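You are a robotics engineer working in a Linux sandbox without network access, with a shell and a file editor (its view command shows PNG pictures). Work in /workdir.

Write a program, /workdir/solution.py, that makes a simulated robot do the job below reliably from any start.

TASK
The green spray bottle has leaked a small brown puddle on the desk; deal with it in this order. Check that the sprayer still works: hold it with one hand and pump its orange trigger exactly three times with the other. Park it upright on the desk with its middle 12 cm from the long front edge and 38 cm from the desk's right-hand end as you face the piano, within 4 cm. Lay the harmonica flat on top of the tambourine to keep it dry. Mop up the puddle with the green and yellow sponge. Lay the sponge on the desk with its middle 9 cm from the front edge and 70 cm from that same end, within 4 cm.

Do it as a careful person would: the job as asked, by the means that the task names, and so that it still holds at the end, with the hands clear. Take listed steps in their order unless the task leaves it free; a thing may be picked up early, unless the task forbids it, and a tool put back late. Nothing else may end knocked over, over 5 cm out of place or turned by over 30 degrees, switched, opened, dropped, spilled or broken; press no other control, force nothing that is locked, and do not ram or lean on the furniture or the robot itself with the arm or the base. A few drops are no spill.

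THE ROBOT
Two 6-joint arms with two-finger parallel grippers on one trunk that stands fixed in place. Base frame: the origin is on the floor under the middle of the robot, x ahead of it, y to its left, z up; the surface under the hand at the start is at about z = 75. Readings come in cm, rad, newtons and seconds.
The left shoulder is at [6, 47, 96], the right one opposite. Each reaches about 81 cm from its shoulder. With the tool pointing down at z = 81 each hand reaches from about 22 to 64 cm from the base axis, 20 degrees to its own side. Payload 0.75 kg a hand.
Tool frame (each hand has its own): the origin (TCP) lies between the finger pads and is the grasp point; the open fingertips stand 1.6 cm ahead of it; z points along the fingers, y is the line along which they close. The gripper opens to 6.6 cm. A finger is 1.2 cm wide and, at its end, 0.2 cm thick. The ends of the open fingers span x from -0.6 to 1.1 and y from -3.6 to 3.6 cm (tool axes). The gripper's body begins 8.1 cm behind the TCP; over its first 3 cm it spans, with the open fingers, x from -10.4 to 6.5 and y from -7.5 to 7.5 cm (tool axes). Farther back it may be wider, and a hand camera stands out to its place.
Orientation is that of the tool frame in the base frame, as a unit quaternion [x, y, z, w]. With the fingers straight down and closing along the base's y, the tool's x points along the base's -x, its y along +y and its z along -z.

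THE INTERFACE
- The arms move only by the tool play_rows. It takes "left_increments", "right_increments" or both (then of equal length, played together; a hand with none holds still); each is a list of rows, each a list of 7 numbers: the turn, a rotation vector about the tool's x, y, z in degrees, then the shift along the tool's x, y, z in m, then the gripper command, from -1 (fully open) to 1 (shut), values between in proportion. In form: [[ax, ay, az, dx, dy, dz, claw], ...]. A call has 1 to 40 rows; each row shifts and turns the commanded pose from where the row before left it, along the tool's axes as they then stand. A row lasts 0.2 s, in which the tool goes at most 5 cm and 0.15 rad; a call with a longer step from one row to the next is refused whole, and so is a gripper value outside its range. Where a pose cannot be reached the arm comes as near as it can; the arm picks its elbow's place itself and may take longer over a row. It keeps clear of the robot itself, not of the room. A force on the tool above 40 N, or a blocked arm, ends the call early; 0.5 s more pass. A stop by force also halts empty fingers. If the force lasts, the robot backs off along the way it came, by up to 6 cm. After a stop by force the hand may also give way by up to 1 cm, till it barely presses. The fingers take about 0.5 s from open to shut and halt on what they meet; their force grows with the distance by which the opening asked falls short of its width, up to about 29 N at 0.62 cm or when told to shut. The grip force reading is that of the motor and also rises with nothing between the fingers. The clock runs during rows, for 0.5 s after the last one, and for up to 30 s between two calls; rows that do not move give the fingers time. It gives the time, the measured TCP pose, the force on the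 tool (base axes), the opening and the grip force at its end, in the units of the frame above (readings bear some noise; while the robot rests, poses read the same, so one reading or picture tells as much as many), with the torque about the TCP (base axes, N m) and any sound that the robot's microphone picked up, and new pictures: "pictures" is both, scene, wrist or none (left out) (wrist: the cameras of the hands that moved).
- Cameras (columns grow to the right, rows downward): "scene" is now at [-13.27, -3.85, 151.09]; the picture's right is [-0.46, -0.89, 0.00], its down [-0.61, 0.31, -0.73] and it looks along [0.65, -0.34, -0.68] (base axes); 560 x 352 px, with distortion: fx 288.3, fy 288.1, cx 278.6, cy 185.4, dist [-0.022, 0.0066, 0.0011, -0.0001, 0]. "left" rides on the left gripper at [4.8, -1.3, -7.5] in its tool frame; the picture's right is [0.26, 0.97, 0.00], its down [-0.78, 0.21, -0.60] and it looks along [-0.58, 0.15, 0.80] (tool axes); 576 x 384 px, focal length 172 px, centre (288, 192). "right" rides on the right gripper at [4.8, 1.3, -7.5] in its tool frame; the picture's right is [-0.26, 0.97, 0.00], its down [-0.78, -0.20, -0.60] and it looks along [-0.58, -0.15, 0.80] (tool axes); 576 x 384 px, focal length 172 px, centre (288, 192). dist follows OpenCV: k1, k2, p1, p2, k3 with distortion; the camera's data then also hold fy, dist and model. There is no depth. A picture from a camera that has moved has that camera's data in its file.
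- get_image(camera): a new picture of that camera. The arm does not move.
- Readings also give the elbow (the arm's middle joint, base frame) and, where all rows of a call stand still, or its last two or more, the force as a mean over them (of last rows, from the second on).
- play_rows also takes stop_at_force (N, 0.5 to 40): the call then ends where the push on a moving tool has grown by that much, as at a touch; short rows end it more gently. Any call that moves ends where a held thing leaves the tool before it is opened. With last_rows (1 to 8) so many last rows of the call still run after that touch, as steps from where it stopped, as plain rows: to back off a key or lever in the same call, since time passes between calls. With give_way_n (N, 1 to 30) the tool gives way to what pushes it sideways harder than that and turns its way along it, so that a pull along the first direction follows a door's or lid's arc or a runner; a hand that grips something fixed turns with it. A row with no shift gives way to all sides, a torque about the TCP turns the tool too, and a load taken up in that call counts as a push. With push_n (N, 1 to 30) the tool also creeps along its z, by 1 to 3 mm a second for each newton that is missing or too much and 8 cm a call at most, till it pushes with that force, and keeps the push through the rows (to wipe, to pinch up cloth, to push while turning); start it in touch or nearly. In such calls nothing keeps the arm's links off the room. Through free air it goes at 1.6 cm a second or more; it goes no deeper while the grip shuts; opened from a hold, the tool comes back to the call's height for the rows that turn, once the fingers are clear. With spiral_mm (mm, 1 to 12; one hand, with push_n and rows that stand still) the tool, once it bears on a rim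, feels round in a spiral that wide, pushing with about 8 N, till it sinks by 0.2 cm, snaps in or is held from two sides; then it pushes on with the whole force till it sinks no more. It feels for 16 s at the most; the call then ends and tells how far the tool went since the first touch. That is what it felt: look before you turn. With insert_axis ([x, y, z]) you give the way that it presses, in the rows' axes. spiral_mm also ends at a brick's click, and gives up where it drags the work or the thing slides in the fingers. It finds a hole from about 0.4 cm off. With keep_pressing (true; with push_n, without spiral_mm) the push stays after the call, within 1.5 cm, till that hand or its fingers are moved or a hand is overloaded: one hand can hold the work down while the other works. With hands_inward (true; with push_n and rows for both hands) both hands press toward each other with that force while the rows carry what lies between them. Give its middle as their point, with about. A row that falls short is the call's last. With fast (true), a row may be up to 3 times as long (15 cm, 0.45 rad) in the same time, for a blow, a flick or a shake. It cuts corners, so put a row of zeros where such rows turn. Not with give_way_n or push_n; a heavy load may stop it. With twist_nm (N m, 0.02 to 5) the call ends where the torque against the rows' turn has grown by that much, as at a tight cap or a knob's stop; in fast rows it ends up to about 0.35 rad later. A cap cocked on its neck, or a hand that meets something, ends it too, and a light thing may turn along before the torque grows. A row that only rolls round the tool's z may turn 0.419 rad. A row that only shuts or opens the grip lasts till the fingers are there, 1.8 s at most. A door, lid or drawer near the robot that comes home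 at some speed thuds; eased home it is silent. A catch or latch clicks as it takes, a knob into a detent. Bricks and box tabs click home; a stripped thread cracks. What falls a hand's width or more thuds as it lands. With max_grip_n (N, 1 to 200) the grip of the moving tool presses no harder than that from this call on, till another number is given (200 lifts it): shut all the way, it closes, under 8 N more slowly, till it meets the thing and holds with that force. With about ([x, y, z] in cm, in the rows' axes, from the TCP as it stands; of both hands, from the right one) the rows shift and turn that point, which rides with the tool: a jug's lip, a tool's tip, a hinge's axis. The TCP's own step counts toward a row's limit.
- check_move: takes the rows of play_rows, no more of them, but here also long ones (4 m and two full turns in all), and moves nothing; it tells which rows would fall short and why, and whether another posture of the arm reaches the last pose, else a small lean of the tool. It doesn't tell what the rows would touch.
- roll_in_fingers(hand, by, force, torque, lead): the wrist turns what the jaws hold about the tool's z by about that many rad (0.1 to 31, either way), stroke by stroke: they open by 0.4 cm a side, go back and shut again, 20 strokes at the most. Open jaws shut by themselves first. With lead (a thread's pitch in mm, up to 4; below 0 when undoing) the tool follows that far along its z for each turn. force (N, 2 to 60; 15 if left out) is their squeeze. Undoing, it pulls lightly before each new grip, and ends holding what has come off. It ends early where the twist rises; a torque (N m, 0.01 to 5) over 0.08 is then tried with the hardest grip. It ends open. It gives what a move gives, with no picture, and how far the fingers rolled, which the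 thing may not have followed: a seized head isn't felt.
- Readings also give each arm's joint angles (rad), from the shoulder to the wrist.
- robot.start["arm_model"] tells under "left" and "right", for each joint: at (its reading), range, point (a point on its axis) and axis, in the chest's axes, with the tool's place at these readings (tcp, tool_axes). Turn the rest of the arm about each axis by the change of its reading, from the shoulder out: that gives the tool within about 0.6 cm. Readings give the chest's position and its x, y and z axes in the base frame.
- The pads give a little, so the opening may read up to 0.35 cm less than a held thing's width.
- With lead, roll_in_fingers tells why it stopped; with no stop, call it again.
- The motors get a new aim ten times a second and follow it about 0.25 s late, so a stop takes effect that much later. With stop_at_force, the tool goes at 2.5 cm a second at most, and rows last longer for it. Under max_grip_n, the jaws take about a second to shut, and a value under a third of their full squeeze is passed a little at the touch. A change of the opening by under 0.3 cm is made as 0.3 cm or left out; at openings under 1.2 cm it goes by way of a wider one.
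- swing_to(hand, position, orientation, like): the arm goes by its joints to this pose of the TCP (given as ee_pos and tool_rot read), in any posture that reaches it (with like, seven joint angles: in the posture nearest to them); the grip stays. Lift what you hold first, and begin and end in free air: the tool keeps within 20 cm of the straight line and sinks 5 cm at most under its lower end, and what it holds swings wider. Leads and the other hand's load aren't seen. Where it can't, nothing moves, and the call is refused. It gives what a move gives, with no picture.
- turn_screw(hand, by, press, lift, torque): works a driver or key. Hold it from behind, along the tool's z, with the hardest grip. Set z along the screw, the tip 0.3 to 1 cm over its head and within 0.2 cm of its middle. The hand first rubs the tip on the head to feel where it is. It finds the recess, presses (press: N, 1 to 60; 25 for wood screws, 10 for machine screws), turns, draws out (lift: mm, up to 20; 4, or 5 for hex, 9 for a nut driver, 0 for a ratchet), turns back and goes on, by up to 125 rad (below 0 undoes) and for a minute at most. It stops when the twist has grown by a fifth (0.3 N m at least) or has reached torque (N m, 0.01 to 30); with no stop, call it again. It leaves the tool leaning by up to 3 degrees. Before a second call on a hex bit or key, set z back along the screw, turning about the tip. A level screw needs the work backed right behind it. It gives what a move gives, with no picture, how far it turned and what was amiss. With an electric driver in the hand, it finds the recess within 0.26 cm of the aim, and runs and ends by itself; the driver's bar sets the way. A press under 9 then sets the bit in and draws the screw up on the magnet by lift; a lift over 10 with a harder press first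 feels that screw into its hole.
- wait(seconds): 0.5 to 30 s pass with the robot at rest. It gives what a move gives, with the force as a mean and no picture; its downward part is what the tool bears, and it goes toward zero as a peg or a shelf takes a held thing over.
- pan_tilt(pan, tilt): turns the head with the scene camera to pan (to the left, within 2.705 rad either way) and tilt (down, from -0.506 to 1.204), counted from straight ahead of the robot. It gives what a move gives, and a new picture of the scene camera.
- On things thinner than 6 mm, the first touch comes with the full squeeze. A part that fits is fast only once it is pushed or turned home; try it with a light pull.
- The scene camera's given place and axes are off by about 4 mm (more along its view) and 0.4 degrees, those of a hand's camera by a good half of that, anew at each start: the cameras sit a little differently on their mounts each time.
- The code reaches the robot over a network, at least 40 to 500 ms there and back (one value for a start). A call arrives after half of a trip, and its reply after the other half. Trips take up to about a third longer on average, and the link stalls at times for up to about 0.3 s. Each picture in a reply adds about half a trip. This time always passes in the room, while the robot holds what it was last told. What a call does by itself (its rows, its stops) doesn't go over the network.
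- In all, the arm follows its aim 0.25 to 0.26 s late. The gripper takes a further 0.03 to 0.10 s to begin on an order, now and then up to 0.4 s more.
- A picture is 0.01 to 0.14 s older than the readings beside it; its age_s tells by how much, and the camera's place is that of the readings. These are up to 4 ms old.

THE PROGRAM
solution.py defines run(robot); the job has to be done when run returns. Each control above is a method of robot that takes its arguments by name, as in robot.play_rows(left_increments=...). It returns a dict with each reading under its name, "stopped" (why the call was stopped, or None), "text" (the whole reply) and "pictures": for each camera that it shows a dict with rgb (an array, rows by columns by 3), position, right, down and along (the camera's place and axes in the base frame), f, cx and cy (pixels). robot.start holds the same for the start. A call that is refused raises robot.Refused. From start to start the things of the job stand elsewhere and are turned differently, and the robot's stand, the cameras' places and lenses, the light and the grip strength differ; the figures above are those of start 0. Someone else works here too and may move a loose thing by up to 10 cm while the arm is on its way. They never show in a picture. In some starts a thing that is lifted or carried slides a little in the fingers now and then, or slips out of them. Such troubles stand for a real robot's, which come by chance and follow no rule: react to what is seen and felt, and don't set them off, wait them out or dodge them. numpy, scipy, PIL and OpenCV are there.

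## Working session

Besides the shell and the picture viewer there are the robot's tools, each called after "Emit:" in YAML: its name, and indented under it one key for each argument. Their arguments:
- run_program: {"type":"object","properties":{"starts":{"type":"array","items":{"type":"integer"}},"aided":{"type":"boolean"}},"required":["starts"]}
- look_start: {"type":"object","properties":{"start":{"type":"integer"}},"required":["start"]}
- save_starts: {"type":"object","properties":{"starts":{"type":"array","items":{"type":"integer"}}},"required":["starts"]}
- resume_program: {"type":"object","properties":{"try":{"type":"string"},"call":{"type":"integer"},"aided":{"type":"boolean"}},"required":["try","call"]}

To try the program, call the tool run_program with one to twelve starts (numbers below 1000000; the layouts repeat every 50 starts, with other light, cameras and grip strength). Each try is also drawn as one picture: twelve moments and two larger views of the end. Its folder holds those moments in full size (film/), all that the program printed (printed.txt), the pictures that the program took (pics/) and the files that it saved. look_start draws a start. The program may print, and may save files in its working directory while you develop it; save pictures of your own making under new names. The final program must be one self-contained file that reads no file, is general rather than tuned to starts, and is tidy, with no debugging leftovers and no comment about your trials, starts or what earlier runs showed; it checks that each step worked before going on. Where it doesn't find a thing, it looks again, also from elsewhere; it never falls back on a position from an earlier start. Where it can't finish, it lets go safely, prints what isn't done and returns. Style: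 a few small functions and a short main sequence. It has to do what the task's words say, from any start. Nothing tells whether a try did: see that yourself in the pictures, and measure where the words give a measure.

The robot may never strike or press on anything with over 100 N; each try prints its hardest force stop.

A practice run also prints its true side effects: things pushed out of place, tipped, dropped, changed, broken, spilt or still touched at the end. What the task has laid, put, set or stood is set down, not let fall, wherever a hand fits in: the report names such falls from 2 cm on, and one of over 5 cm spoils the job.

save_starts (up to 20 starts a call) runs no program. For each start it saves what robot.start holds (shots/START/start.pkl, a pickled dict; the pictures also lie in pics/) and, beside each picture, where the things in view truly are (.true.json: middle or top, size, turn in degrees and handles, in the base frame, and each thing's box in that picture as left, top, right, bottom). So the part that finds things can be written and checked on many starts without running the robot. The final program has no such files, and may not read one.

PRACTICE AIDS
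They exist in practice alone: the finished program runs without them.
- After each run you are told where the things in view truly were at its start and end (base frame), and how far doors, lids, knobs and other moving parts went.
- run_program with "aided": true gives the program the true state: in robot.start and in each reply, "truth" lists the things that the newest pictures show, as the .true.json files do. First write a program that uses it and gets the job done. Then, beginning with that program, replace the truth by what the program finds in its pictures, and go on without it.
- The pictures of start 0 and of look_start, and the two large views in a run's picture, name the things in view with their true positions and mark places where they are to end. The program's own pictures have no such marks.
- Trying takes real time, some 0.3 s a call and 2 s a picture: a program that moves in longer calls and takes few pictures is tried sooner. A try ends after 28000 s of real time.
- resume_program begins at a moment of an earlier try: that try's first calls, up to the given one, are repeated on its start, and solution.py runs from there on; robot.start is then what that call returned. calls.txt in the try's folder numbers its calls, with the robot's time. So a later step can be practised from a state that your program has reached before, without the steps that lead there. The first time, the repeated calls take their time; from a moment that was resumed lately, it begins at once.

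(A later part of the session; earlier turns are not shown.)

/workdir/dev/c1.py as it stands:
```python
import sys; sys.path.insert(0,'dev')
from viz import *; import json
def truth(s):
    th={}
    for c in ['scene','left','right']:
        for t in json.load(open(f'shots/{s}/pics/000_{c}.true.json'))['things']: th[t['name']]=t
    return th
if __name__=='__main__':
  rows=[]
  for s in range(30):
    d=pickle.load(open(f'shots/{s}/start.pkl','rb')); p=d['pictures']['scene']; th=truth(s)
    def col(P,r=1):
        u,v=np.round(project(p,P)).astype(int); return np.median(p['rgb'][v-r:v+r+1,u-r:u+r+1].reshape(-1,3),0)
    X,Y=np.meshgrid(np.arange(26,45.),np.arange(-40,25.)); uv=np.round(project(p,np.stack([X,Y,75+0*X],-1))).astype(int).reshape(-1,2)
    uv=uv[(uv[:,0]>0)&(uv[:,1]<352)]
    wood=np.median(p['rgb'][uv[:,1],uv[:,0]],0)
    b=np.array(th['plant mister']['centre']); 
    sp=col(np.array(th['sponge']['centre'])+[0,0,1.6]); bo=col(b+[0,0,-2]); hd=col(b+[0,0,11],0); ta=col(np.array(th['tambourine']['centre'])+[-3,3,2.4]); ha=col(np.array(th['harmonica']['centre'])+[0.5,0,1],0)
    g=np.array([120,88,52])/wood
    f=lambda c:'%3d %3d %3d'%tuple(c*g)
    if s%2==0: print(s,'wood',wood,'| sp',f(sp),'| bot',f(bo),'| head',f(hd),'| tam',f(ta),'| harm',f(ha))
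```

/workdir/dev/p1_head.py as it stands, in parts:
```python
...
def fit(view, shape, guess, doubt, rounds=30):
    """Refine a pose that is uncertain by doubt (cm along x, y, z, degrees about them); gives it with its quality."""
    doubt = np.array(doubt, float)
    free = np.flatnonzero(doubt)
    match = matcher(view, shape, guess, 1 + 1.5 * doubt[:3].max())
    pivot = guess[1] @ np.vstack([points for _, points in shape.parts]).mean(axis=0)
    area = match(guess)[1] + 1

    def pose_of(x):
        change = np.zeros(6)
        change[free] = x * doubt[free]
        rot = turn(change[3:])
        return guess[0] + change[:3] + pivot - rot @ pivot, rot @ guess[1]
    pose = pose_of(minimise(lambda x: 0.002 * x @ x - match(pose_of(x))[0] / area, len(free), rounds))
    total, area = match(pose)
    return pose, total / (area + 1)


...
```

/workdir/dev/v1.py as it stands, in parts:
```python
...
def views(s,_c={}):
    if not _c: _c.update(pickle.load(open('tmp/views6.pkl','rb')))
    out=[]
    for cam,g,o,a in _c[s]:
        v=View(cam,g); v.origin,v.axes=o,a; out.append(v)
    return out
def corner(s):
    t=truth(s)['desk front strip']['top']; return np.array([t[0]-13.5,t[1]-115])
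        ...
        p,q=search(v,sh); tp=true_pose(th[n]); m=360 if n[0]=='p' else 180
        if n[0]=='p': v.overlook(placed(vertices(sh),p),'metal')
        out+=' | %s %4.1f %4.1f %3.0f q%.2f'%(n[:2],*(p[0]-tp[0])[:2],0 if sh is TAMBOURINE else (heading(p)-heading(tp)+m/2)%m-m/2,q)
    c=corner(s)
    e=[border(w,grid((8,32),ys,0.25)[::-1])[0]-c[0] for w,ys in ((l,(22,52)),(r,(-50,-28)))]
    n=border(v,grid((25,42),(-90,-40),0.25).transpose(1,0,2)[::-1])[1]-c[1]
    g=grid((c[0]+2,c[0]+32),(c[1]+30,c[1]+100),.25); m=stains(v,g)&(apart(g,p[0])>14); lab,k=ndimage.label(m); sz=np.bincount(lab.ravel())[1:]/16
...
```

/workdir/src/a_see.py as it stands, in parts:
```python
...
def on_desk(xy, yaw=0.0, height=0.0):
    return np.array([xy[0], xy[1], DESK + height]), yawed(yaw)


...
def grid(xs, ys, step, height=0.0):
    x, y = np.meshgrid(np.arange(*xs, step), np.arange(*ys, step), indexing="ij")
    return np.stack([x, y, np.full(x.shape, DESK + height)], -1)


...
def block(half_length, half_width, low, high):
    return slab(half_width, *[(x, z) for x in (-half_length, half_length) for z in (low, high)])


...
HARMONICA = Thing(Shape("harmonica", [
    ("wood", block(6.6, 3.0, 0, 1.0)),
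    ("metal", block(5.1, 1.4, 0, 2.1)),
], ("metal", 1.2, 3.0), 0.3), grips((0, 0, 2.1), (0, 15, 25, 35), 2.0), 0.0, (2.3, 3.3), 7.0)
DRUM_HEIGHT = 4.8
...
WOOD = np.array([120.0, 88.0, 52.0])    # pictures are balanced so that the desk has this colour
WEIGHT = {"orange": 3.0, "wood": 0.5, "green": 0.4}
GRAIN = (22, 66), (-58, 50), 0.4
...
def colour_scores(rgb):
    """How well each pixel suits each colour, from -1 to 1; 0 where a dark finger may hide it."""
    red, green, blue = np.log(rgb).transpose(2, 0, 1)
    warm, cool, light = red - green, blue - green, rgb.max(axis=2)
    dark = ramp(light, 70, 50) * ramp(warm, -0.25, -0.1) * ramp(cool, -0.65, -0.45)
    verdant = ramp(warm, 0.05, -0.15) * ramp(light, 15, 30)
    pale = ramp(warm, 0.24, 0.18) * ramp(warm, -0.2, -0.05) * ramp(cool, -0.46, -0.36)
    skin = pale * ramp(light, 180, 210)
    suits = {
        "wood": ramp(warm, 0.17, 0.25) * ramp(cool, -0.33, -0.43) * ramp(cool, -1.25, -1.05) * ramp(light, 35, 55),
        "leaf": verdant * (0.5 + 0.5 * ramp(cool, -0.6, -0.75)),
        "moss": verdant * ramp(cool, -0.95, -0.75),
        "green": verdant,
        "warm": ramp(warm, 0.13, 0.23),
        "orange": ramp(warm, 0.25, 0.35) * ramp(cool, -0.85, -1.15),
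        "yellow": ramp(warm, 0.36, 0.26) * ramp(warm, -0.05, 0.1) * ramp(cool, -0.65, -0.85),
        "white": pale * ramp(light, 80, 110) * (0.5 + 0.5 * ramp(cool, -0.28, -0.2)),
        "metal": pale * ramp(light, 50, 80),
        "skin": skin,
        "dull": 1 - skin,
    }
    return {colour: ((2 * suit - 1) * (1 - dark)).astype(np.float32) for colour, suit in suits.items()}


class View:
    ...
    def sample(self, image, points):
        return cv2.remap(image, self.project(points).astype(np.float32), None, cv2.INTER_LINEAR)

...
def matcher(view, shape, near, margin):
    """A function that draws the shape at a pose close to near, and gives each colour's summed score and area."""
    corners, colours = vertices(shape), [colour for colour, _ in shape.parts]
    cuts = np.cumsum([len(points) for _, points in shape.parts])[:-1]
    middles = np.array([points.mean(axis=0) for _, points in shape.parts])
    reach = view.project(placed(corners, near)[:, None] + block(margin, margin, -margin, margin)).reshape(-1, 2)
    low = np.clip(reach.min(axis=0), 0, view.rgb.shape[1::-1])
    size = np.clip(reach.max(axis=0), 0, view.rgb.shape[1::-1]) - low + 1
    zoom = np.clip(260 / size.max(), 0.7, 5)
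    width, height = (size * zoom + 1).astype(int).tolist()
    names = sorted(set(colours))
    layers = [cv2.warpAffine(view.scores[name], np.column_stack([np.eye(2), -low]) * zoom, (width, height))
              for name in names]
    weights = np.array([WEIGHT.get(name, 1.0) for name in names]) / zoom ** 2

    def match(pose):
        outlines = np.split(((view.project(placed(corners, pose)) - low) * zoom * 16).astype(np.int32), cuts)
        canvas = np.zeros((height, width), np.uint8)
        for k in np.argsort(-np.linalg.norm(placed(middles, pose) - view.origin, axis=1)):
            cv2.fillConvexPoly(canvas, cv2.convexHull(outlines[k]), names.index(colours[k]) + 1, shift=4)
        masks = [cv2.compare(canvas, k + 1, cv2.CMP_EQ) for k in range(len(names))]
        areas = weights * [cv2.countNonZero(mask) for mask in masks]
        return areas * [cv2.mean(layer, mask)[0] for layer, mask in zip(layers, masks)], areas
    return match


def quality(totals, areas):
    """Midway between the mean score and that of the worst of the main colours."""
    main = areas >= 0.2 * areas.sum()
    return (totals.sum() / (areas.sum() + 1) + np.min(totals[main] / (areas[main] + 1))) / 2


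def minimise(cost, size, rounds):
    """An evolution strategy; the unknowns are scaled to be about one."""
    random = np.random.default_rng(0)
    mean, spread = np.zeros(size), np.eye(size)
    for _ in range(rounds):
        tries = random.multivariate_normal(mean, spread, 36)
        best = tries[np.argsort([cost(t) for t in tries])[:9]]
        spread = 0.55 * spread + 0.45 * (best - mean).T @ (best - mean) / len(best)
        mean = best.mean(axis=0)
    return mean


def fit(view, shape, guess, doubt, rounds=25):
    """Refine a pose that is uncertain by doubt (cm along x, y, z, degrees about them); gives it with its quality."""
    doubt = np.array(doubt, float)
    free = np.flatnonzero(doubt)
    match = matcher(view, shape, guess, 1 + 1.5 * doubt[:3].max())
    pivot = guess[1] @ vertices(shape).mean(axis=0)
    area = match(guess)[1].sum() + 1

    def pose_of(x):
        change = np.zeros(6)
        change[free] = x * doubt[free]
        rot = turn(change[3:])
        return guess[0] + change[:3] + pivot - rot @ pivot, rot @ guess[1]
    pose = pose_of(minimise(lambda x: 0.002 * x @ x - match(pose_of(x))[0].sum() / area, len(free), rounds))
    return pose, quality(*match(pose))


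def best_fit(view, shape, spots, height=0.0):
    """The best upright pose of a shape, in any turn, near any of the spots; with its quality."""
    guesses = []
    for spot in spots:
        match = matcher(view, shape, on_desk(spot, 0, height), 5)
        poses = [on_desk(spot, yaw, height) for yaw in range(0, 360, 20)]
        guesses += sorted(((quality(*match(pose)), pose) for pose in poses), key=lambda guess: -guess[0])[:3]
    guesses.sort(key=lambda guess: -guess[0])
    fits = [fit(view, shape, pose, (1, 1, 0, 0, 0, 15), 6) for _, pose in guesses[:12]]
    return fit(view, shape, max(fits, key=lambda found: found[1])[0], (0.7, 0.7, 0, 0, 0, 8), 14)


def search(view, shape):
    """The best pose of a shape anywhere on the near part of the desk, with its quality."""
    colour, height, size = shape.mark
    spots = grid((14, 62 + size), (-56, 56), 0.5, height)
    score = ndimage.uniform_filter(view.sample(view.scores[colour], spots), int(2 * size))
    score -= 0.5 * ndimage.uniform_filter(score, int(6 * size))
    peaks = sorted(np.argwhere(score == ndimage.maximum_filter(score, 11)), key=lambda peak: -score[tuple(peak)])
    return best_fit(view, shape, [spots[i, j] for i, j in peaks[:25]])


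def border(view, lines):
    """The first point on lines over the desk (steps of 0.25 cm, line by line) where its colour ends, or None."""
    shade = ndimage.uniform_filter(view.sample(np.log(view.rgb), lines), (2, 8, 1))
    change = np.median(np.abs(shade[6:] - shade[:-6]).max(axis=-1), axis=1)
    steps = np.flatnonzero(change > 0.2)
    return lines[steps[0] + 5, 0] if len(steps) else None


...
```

View /workdir/tmp/a.png

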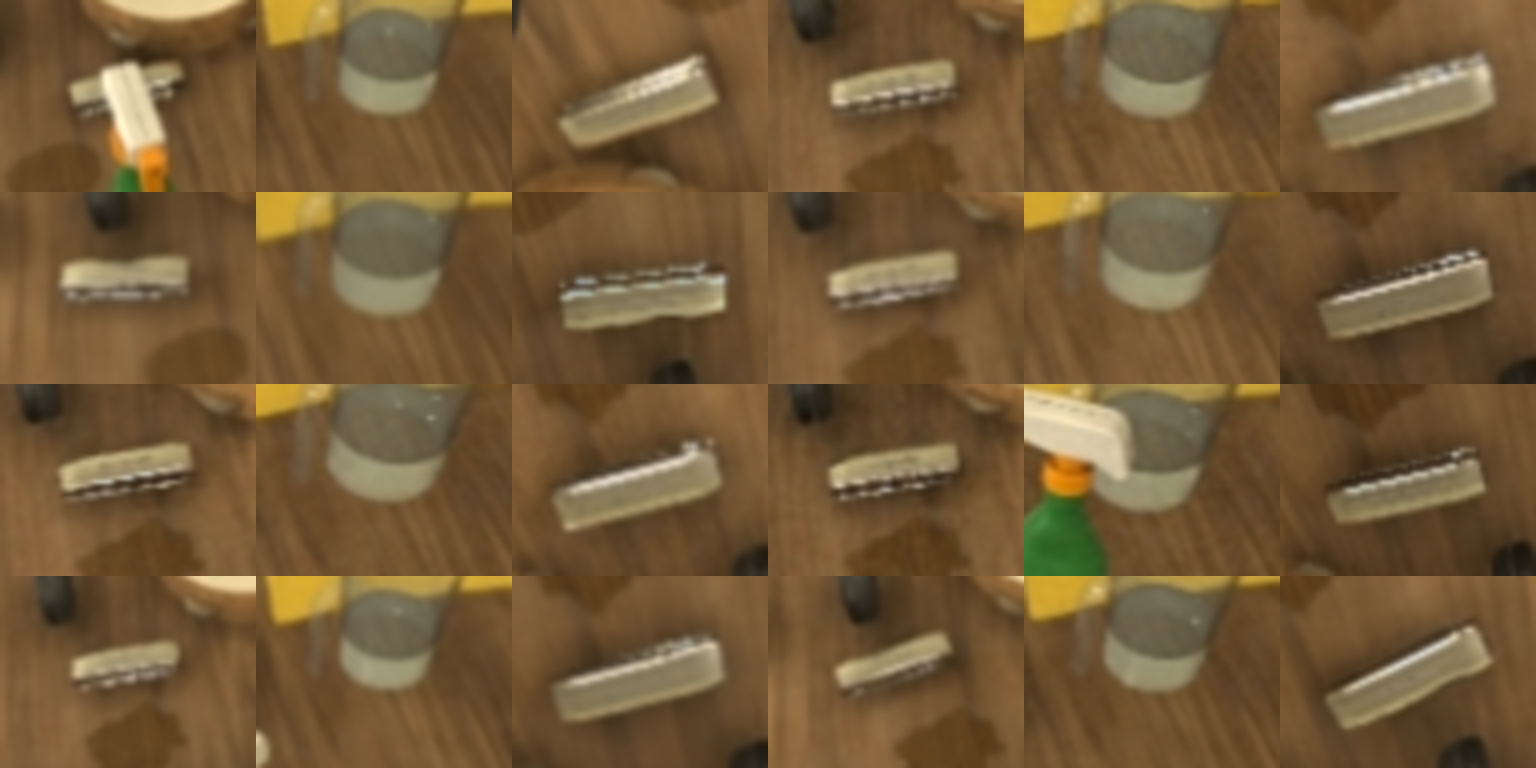

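```bash
cd /workdir; python - <<'EOF'
s=open('src/a_see.py').read()
s=s.replace('''    ("wood", block(6.6, 3.0, 0, 1.0)),
    ("metal", block(5.1, 1.4, 0, 2.1)),
], ("metal", 1.2, 3.0), 0.3)''','''    ("wood", block(6.6, 3.0, 0, 0.4)),
    ("any", block(5.1, 1.4, 0, 1.8)),
    ("metal", block(5.0, 1.3, 1.8, 2.1)),
], ("metal", 1.8, 3.0), 0.7)''')
s=s.replace('''WEIGHT = {"orange": 3.0, "wood": 0.5, "green": 0.4}''','''WEIGHT = {"orange": 3.0, "wood": 0.7, "green": 0.4, "any": 0.0}''')
s=s.replace('''        "dull": 1 - skin,
''','''        "dull": 1 - skin,
        "any": 0.5,
''')
a=s.index('def quality('); b=s.index('def minimise(')
s=s[:a]+s[b:]
s=s.replace('''gives each colour's summed score and area."""''','''gives its pixels' summed score and their area."""''')
s=s.replace('''        return areas * [cv2.mean(layer, mask)[0] for layer, mask in zip(layers, masks)], areas''','''        return areas @ [cv2.mean(layer, mask)[0] for layer, mask in zip(layers, masks)], areas.sum() + 1''')
s=s.replace('match(guess)[1].sum() + 1','match(guess)[1]').replace('match(pose_of(x))[0].sum() / area','match(pose_of(x))[0] / area').replace('quality(*match(pose))','np.divide(*match(pose))')
s=s.replace('''    steps = np.flatnonzero(change > 0.2)
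    return lines[steps[0] + 5, 0] if len(steps) else None''','''    steps = np.flatnonzero(change > least)
    return lines[steps[0] + 4, 0] if len(steps) else None''').replace('def border(view, lines):','def border(view, lines, least, blur):').replace('(2, 8, 1))','(blur, 8, 1))')
s=s.replace('np.abs(shade[6:] - shade[:-6])','np.abs(shade[8:] - shade[:-8])').replace('steps[0] + 4, 0','steps[0] + 7, 0')
open('src/a_see.py','w').write(s)
s=open('dev/v1.py').read()
s=s.replace('[::-1])[0]-c[0]','[::-1],0.2,2)[0]-c[0]').replace('[::-1])[1]-c[1]','[::-1],0.2,8)[1]-c[1]')
open('dev/v1.py','w').write(s)
EOF
python dev/v1.py; python - <<'EOF'
import sys; sys.path[:0]=['src','dev']
from v1 import *
for s in range(1,13):
    v=views(s)[0]; c=corner(s); lines=grid((25,42),(-90,-40),0.25).transpose(1,0,2)[::-1]
    shade = ndimage.uniform_filter(v.sample(np.log(v.rgb), lines), (8, 8, 1))
    ch = np.median(np.abs(shade[8:] - shade[:-8]).max(axis=-1), axis=1); y=lines[4:-4,0,1]
    print('%.2f/%.2f'%(ch[y>c[1]+3].max(),ch[abs(y-c[1])<2].max()),end=' ')
EOF
```

```text
 1 | pl -0.1  0.1  -0 q0.53 | sp  0.1  0.3  -0 q0.85 | ha  9.1 -30.1 -26 q0.85 | ta -0.3  0.2   0 q0.95 | e 0.2 0.2 n 0.2 pud [16.2 65.3] [38.  2.  2.] 5s
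 2 | pl -0.8 -0.1  -0 q0.49 | sp -0.8 -0.2  -1 q0.81 | ha -1.0 -0.2   1 q0.88 | ta -1.5 -0.2   0 q0.95 | e 0.5 0.0 n 0.0 pud [15.2 64.8] [44.  9.  1.] 5s
 3 | pl -0.1  0.2   5 q0.38 | sp  0.4  0.1  -1 q0.69 | ha -0.1  0.3   2 q0.91 | ta -0.1 -0.1   0 q0.71 | e 0.8 0.5 n 1.5 pud [16.3 65.3] [37.  7.] 4s
 4 | pl -0.7 -0.5  -1 q0.60 | sp -0.2 -0.5  -0 q0.83 | ha -0.3 -0.6   1 q0.90 | ta -0.8 -0.6   0 q0.90 | e 1.5 0.2 n -0.5 pud [15.8 64.6] [44.  8.] 5s
 5 | pl  0.1  0.1   1 q0.59 | sp  0.2  0.0  -1 q0.74 | ha  0.3  0.0   1 q0.88 | ta -0.2  0.1   0 q0.91 | e 1.5 1.5 n 0.2 pud [16.3 65. ] [45.  9.  1.] 4s
 6 | pl  1.0 -0.1  98 q0.37 | sp  1.1  0.1  -1 q0.76 | ha  0.9  0.0   0 q0.86 | ta  0.4 -0.0   0 q0.96 | e 0.8 0.5 n 0.5 pud [17.  65.1] [47. 12.  2.] 5s
 7 | pl -0.9  0.1   2 q0.55 | sp -0.9  0.3  -2 q0.62 | ha -1.0  0.4   1 q0.88 | ta -1.5  0.5   0 q0.84 | e 0.8 0.5 n 0.8 pud [15.1 65.4] [45.  5.  1.] 5s
 8 | pl -0.1  0.6   2 q0.55 | sp  0.3  0.0   2 q0.75 | ha -0.0  0.3   0 q0.88 | ta -0.6  0.5   0 q0.94 | e 1.2 1.5 n 1.2 pud [16.3 65.2] [43.  3.  2.] 5s
 9 | pl  1.5  0.2  87 q0.29 | sp  0.3  0.2   1 q0.68 | ha  9.3 -37.4 -19 q0.86 | ta  0.1  0.4   0 q0.96 | e 0.0 1.0 n 0.5 pud [16.5 65.2] [46. 11.  4.] 5s
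10 | pl -1.4  0.3   3 q0.62 | sp -1.3 -0.7   2 q0.62 | ha -1.3 -0.1   1 q0.84 | ta -1.9  0.2   0 q0.85 | e 0.8 0.5 n 0.8 pud [15.  64.8] [43.  6.  2.] 5s
11 | pl  0.2 -0.2  -4 q0.58 | sp  0.3 -0.5  -1 q0.77 | ha  0.1 -0.4   1 q0.86 | ta -0.4 -0.3   0 q0.95 | e 2.0 1.2 n 0.0 pud [16.3 64.5] [45.  5.  4.] 5s
12 | pl  0.2  0.8 -162 q0.28 | sp  0.3  0.1   1 q0.70 | ha -0.3  0.2   5 q0.90 | ta -0.1  0.5   0 q0.83 | e 0.2 0.8 n 0.5 pud [16.4 65.3] [45. 10.  2.] 5s
0.15/0.60 0.11/0.47 0.16/0.56 0.17/0.44 0.15/0.53 0.13/0.65 0.10/0.52 0.14/0.53 0.16/0.58 0.11/0.51 0.11/0.60 0.13/0.64 
```

```bash
cd /workdir; python - <<'EOF'
s=open('src/a_see.py').read()
s=s.replace('("wood", block(6.6, 3.0, 0, 0.4))','("wood", block(6.6, 3.3, 0, 1.6))')
a=s.index('def best_fit('); b=s.index('def search(')
s=s[:a]+'''def best_fit(view, shape, spots, height=0.0):
    """The best upright pose of a shape, in any turn, near any of the spots; with its quality."""
    def best_of(guesses):
        return max((fit(view, shape, guess, (1, 1, 0, 0, 0, 15), 6) for guess in guesses), key=lambda f: f[1])[0]
    rough = []
    for spot in spots:
        match = matcher(view, shape, on_desk(spot, 0, height), 5)
        rough.append(max((np.divide(*match(on_desk(spot, yaw, height))), yaw, *spot[:2]) for yaw in range(0, 360, 20)))
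    spot = best_of(on_desk(xy, yaw, height) for _, yaw, *xy in sorted(rough)[-8:])[0]
    pose = best_of(on_desk(spot, yaw, height) for yaw in range(0, 360, 24))
    return fit(view, shape, pose, (0.7, 0.7, 0, 0, 0, 8), 14)


'''+s[b:]
open('src/a_see.py','w').write(s)
s=open('dev/v1.py').read()
s=s.replace('[::-1],0.2,8)','[::-1],0.3,8)')
s=s.replace("if n[0]=='p': v.over","if n[0]=='h': out+=' jug %.2f'%best_fit(v,sh,[corner(s)+[34,27.5]])[1]\n        if n[0]=='p': v.over")
open('dev/v1.py','w').write(s)
EOF
python dev/v1.py | cut -c1-140
```

```text
 1 | pl -0.2  0.1  -0 q0.54 | sp  0.1  0.3  -0 q0.85 jug 0.61 | ha  9.1 -30.1 -26 q0.61 | ta -0.3  0.2   0 q0.95 | e 0.2 0.2 n 0.0 pud [16.2
 2 | pl -0.9 -0.1  -0 q0.49 | sp -0.8 -0.2  -1 q0.81 jug 0.59 | ha -1.0 -0.2   1 q0.91 | ta -1.6 -0.2   0 q0.95 | e 0.5 0.0 n -0.8 pud [15.2
 3 | pl -0.1  0.3   3 q0.38 | sp  0.4  0.0  -1 q0.69 jug 0.61 | ha  0.1  0.2   0 q0.91 | ta -0.1 -0.1   0 q0.71 | e 0.8 0.5 n 1.2 pud [16.3 
 4 | pl -0.7 -0.5  -0 q0.60 | sp -0.2 -0.5  -0 q0.83 jug 0.59 | ha -0.3 -0.5   0 q0.91 | ta -0.8 -0.6   0 q0.91 | e 1.5 0.2 n -1.0 pud [15.8
 5 | pl  0.1  0.1   1 q0.59 | sp  0.3  0.0  -1 q0.73 jug 0.58 | ha  0.3  0.0   1 q0.90 | ta -0.2  0.1   0 q0.91 | e 1.5 1.5 n 0.0 pud [16.3 
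 6 | pl  0.3  0.2  -7 q0.57 | sp  1.1  0.1  -1 q0.76 jug 0.47 | ha  0.9  0.1   1 q0.89 | ta  0.5 -0.1   0 q0.96 | e 0.8 0.5 n 0.2 pud [17.  
 7 | pl -0.9  0.1   1 q0.55 | sp -0.9  0.4  -1 q0.63 jug 0.56 | ha -1.0  0.4   1 q0.90 | ta -1.4  0.4   0 q0.84 | e 0.8 0.5 n 0.2 pud [15.1 
 8 | pl -0.1  0.6   2 q0.55 | sp  0.3 -0.0   1 q0.75 jug 0.59 | ha  0.0  0.3  -0 q0.90 | ta -0.6  0.5   0 q0.94 | e 1.2 1.5 n 1.0 pud [16.3 
 9 | pl  0.1  0.3  -3 q0.59 | sp  0.3  0.2   1 q0.68 jug 0.62 | ha  0.4  0.3   1 q0.92 | ta  0.1  0.4   0 q0.96 | e 0.0 1.0 n 0.2 pud [16.5 
10 | pl -1.4  0.3   2 q0.62 | sp -1.3 -0.8   3 q0.62 jug 0.57 | ha -1.2 -0.2   1 q0.88 | ta -2.0  0.1   0 q0.85 | e 0.8 0.5 n 0.2 pud [15.  
11 | pl  0.2 -0.2  -4 q0.58 | sp  0.3 -0.5  -1 q0.77 jug 0.58 | ha  0.2 -0.5   1 q0.88 | ta -0.4 -0.3   0 q0.95 | e 2.0 1.2 n -0.2 pud [16.3
12 | pl  0.0  0.6   4 q0.45 | sp  0.3  0.1   1 q0.70 jug 0.61 | ha -0.1  0.3   2 q0.91 | ta -0.1  0.5   0 q0.83 | e 0.2 0.8 n 0.2 pud [16.4 
```

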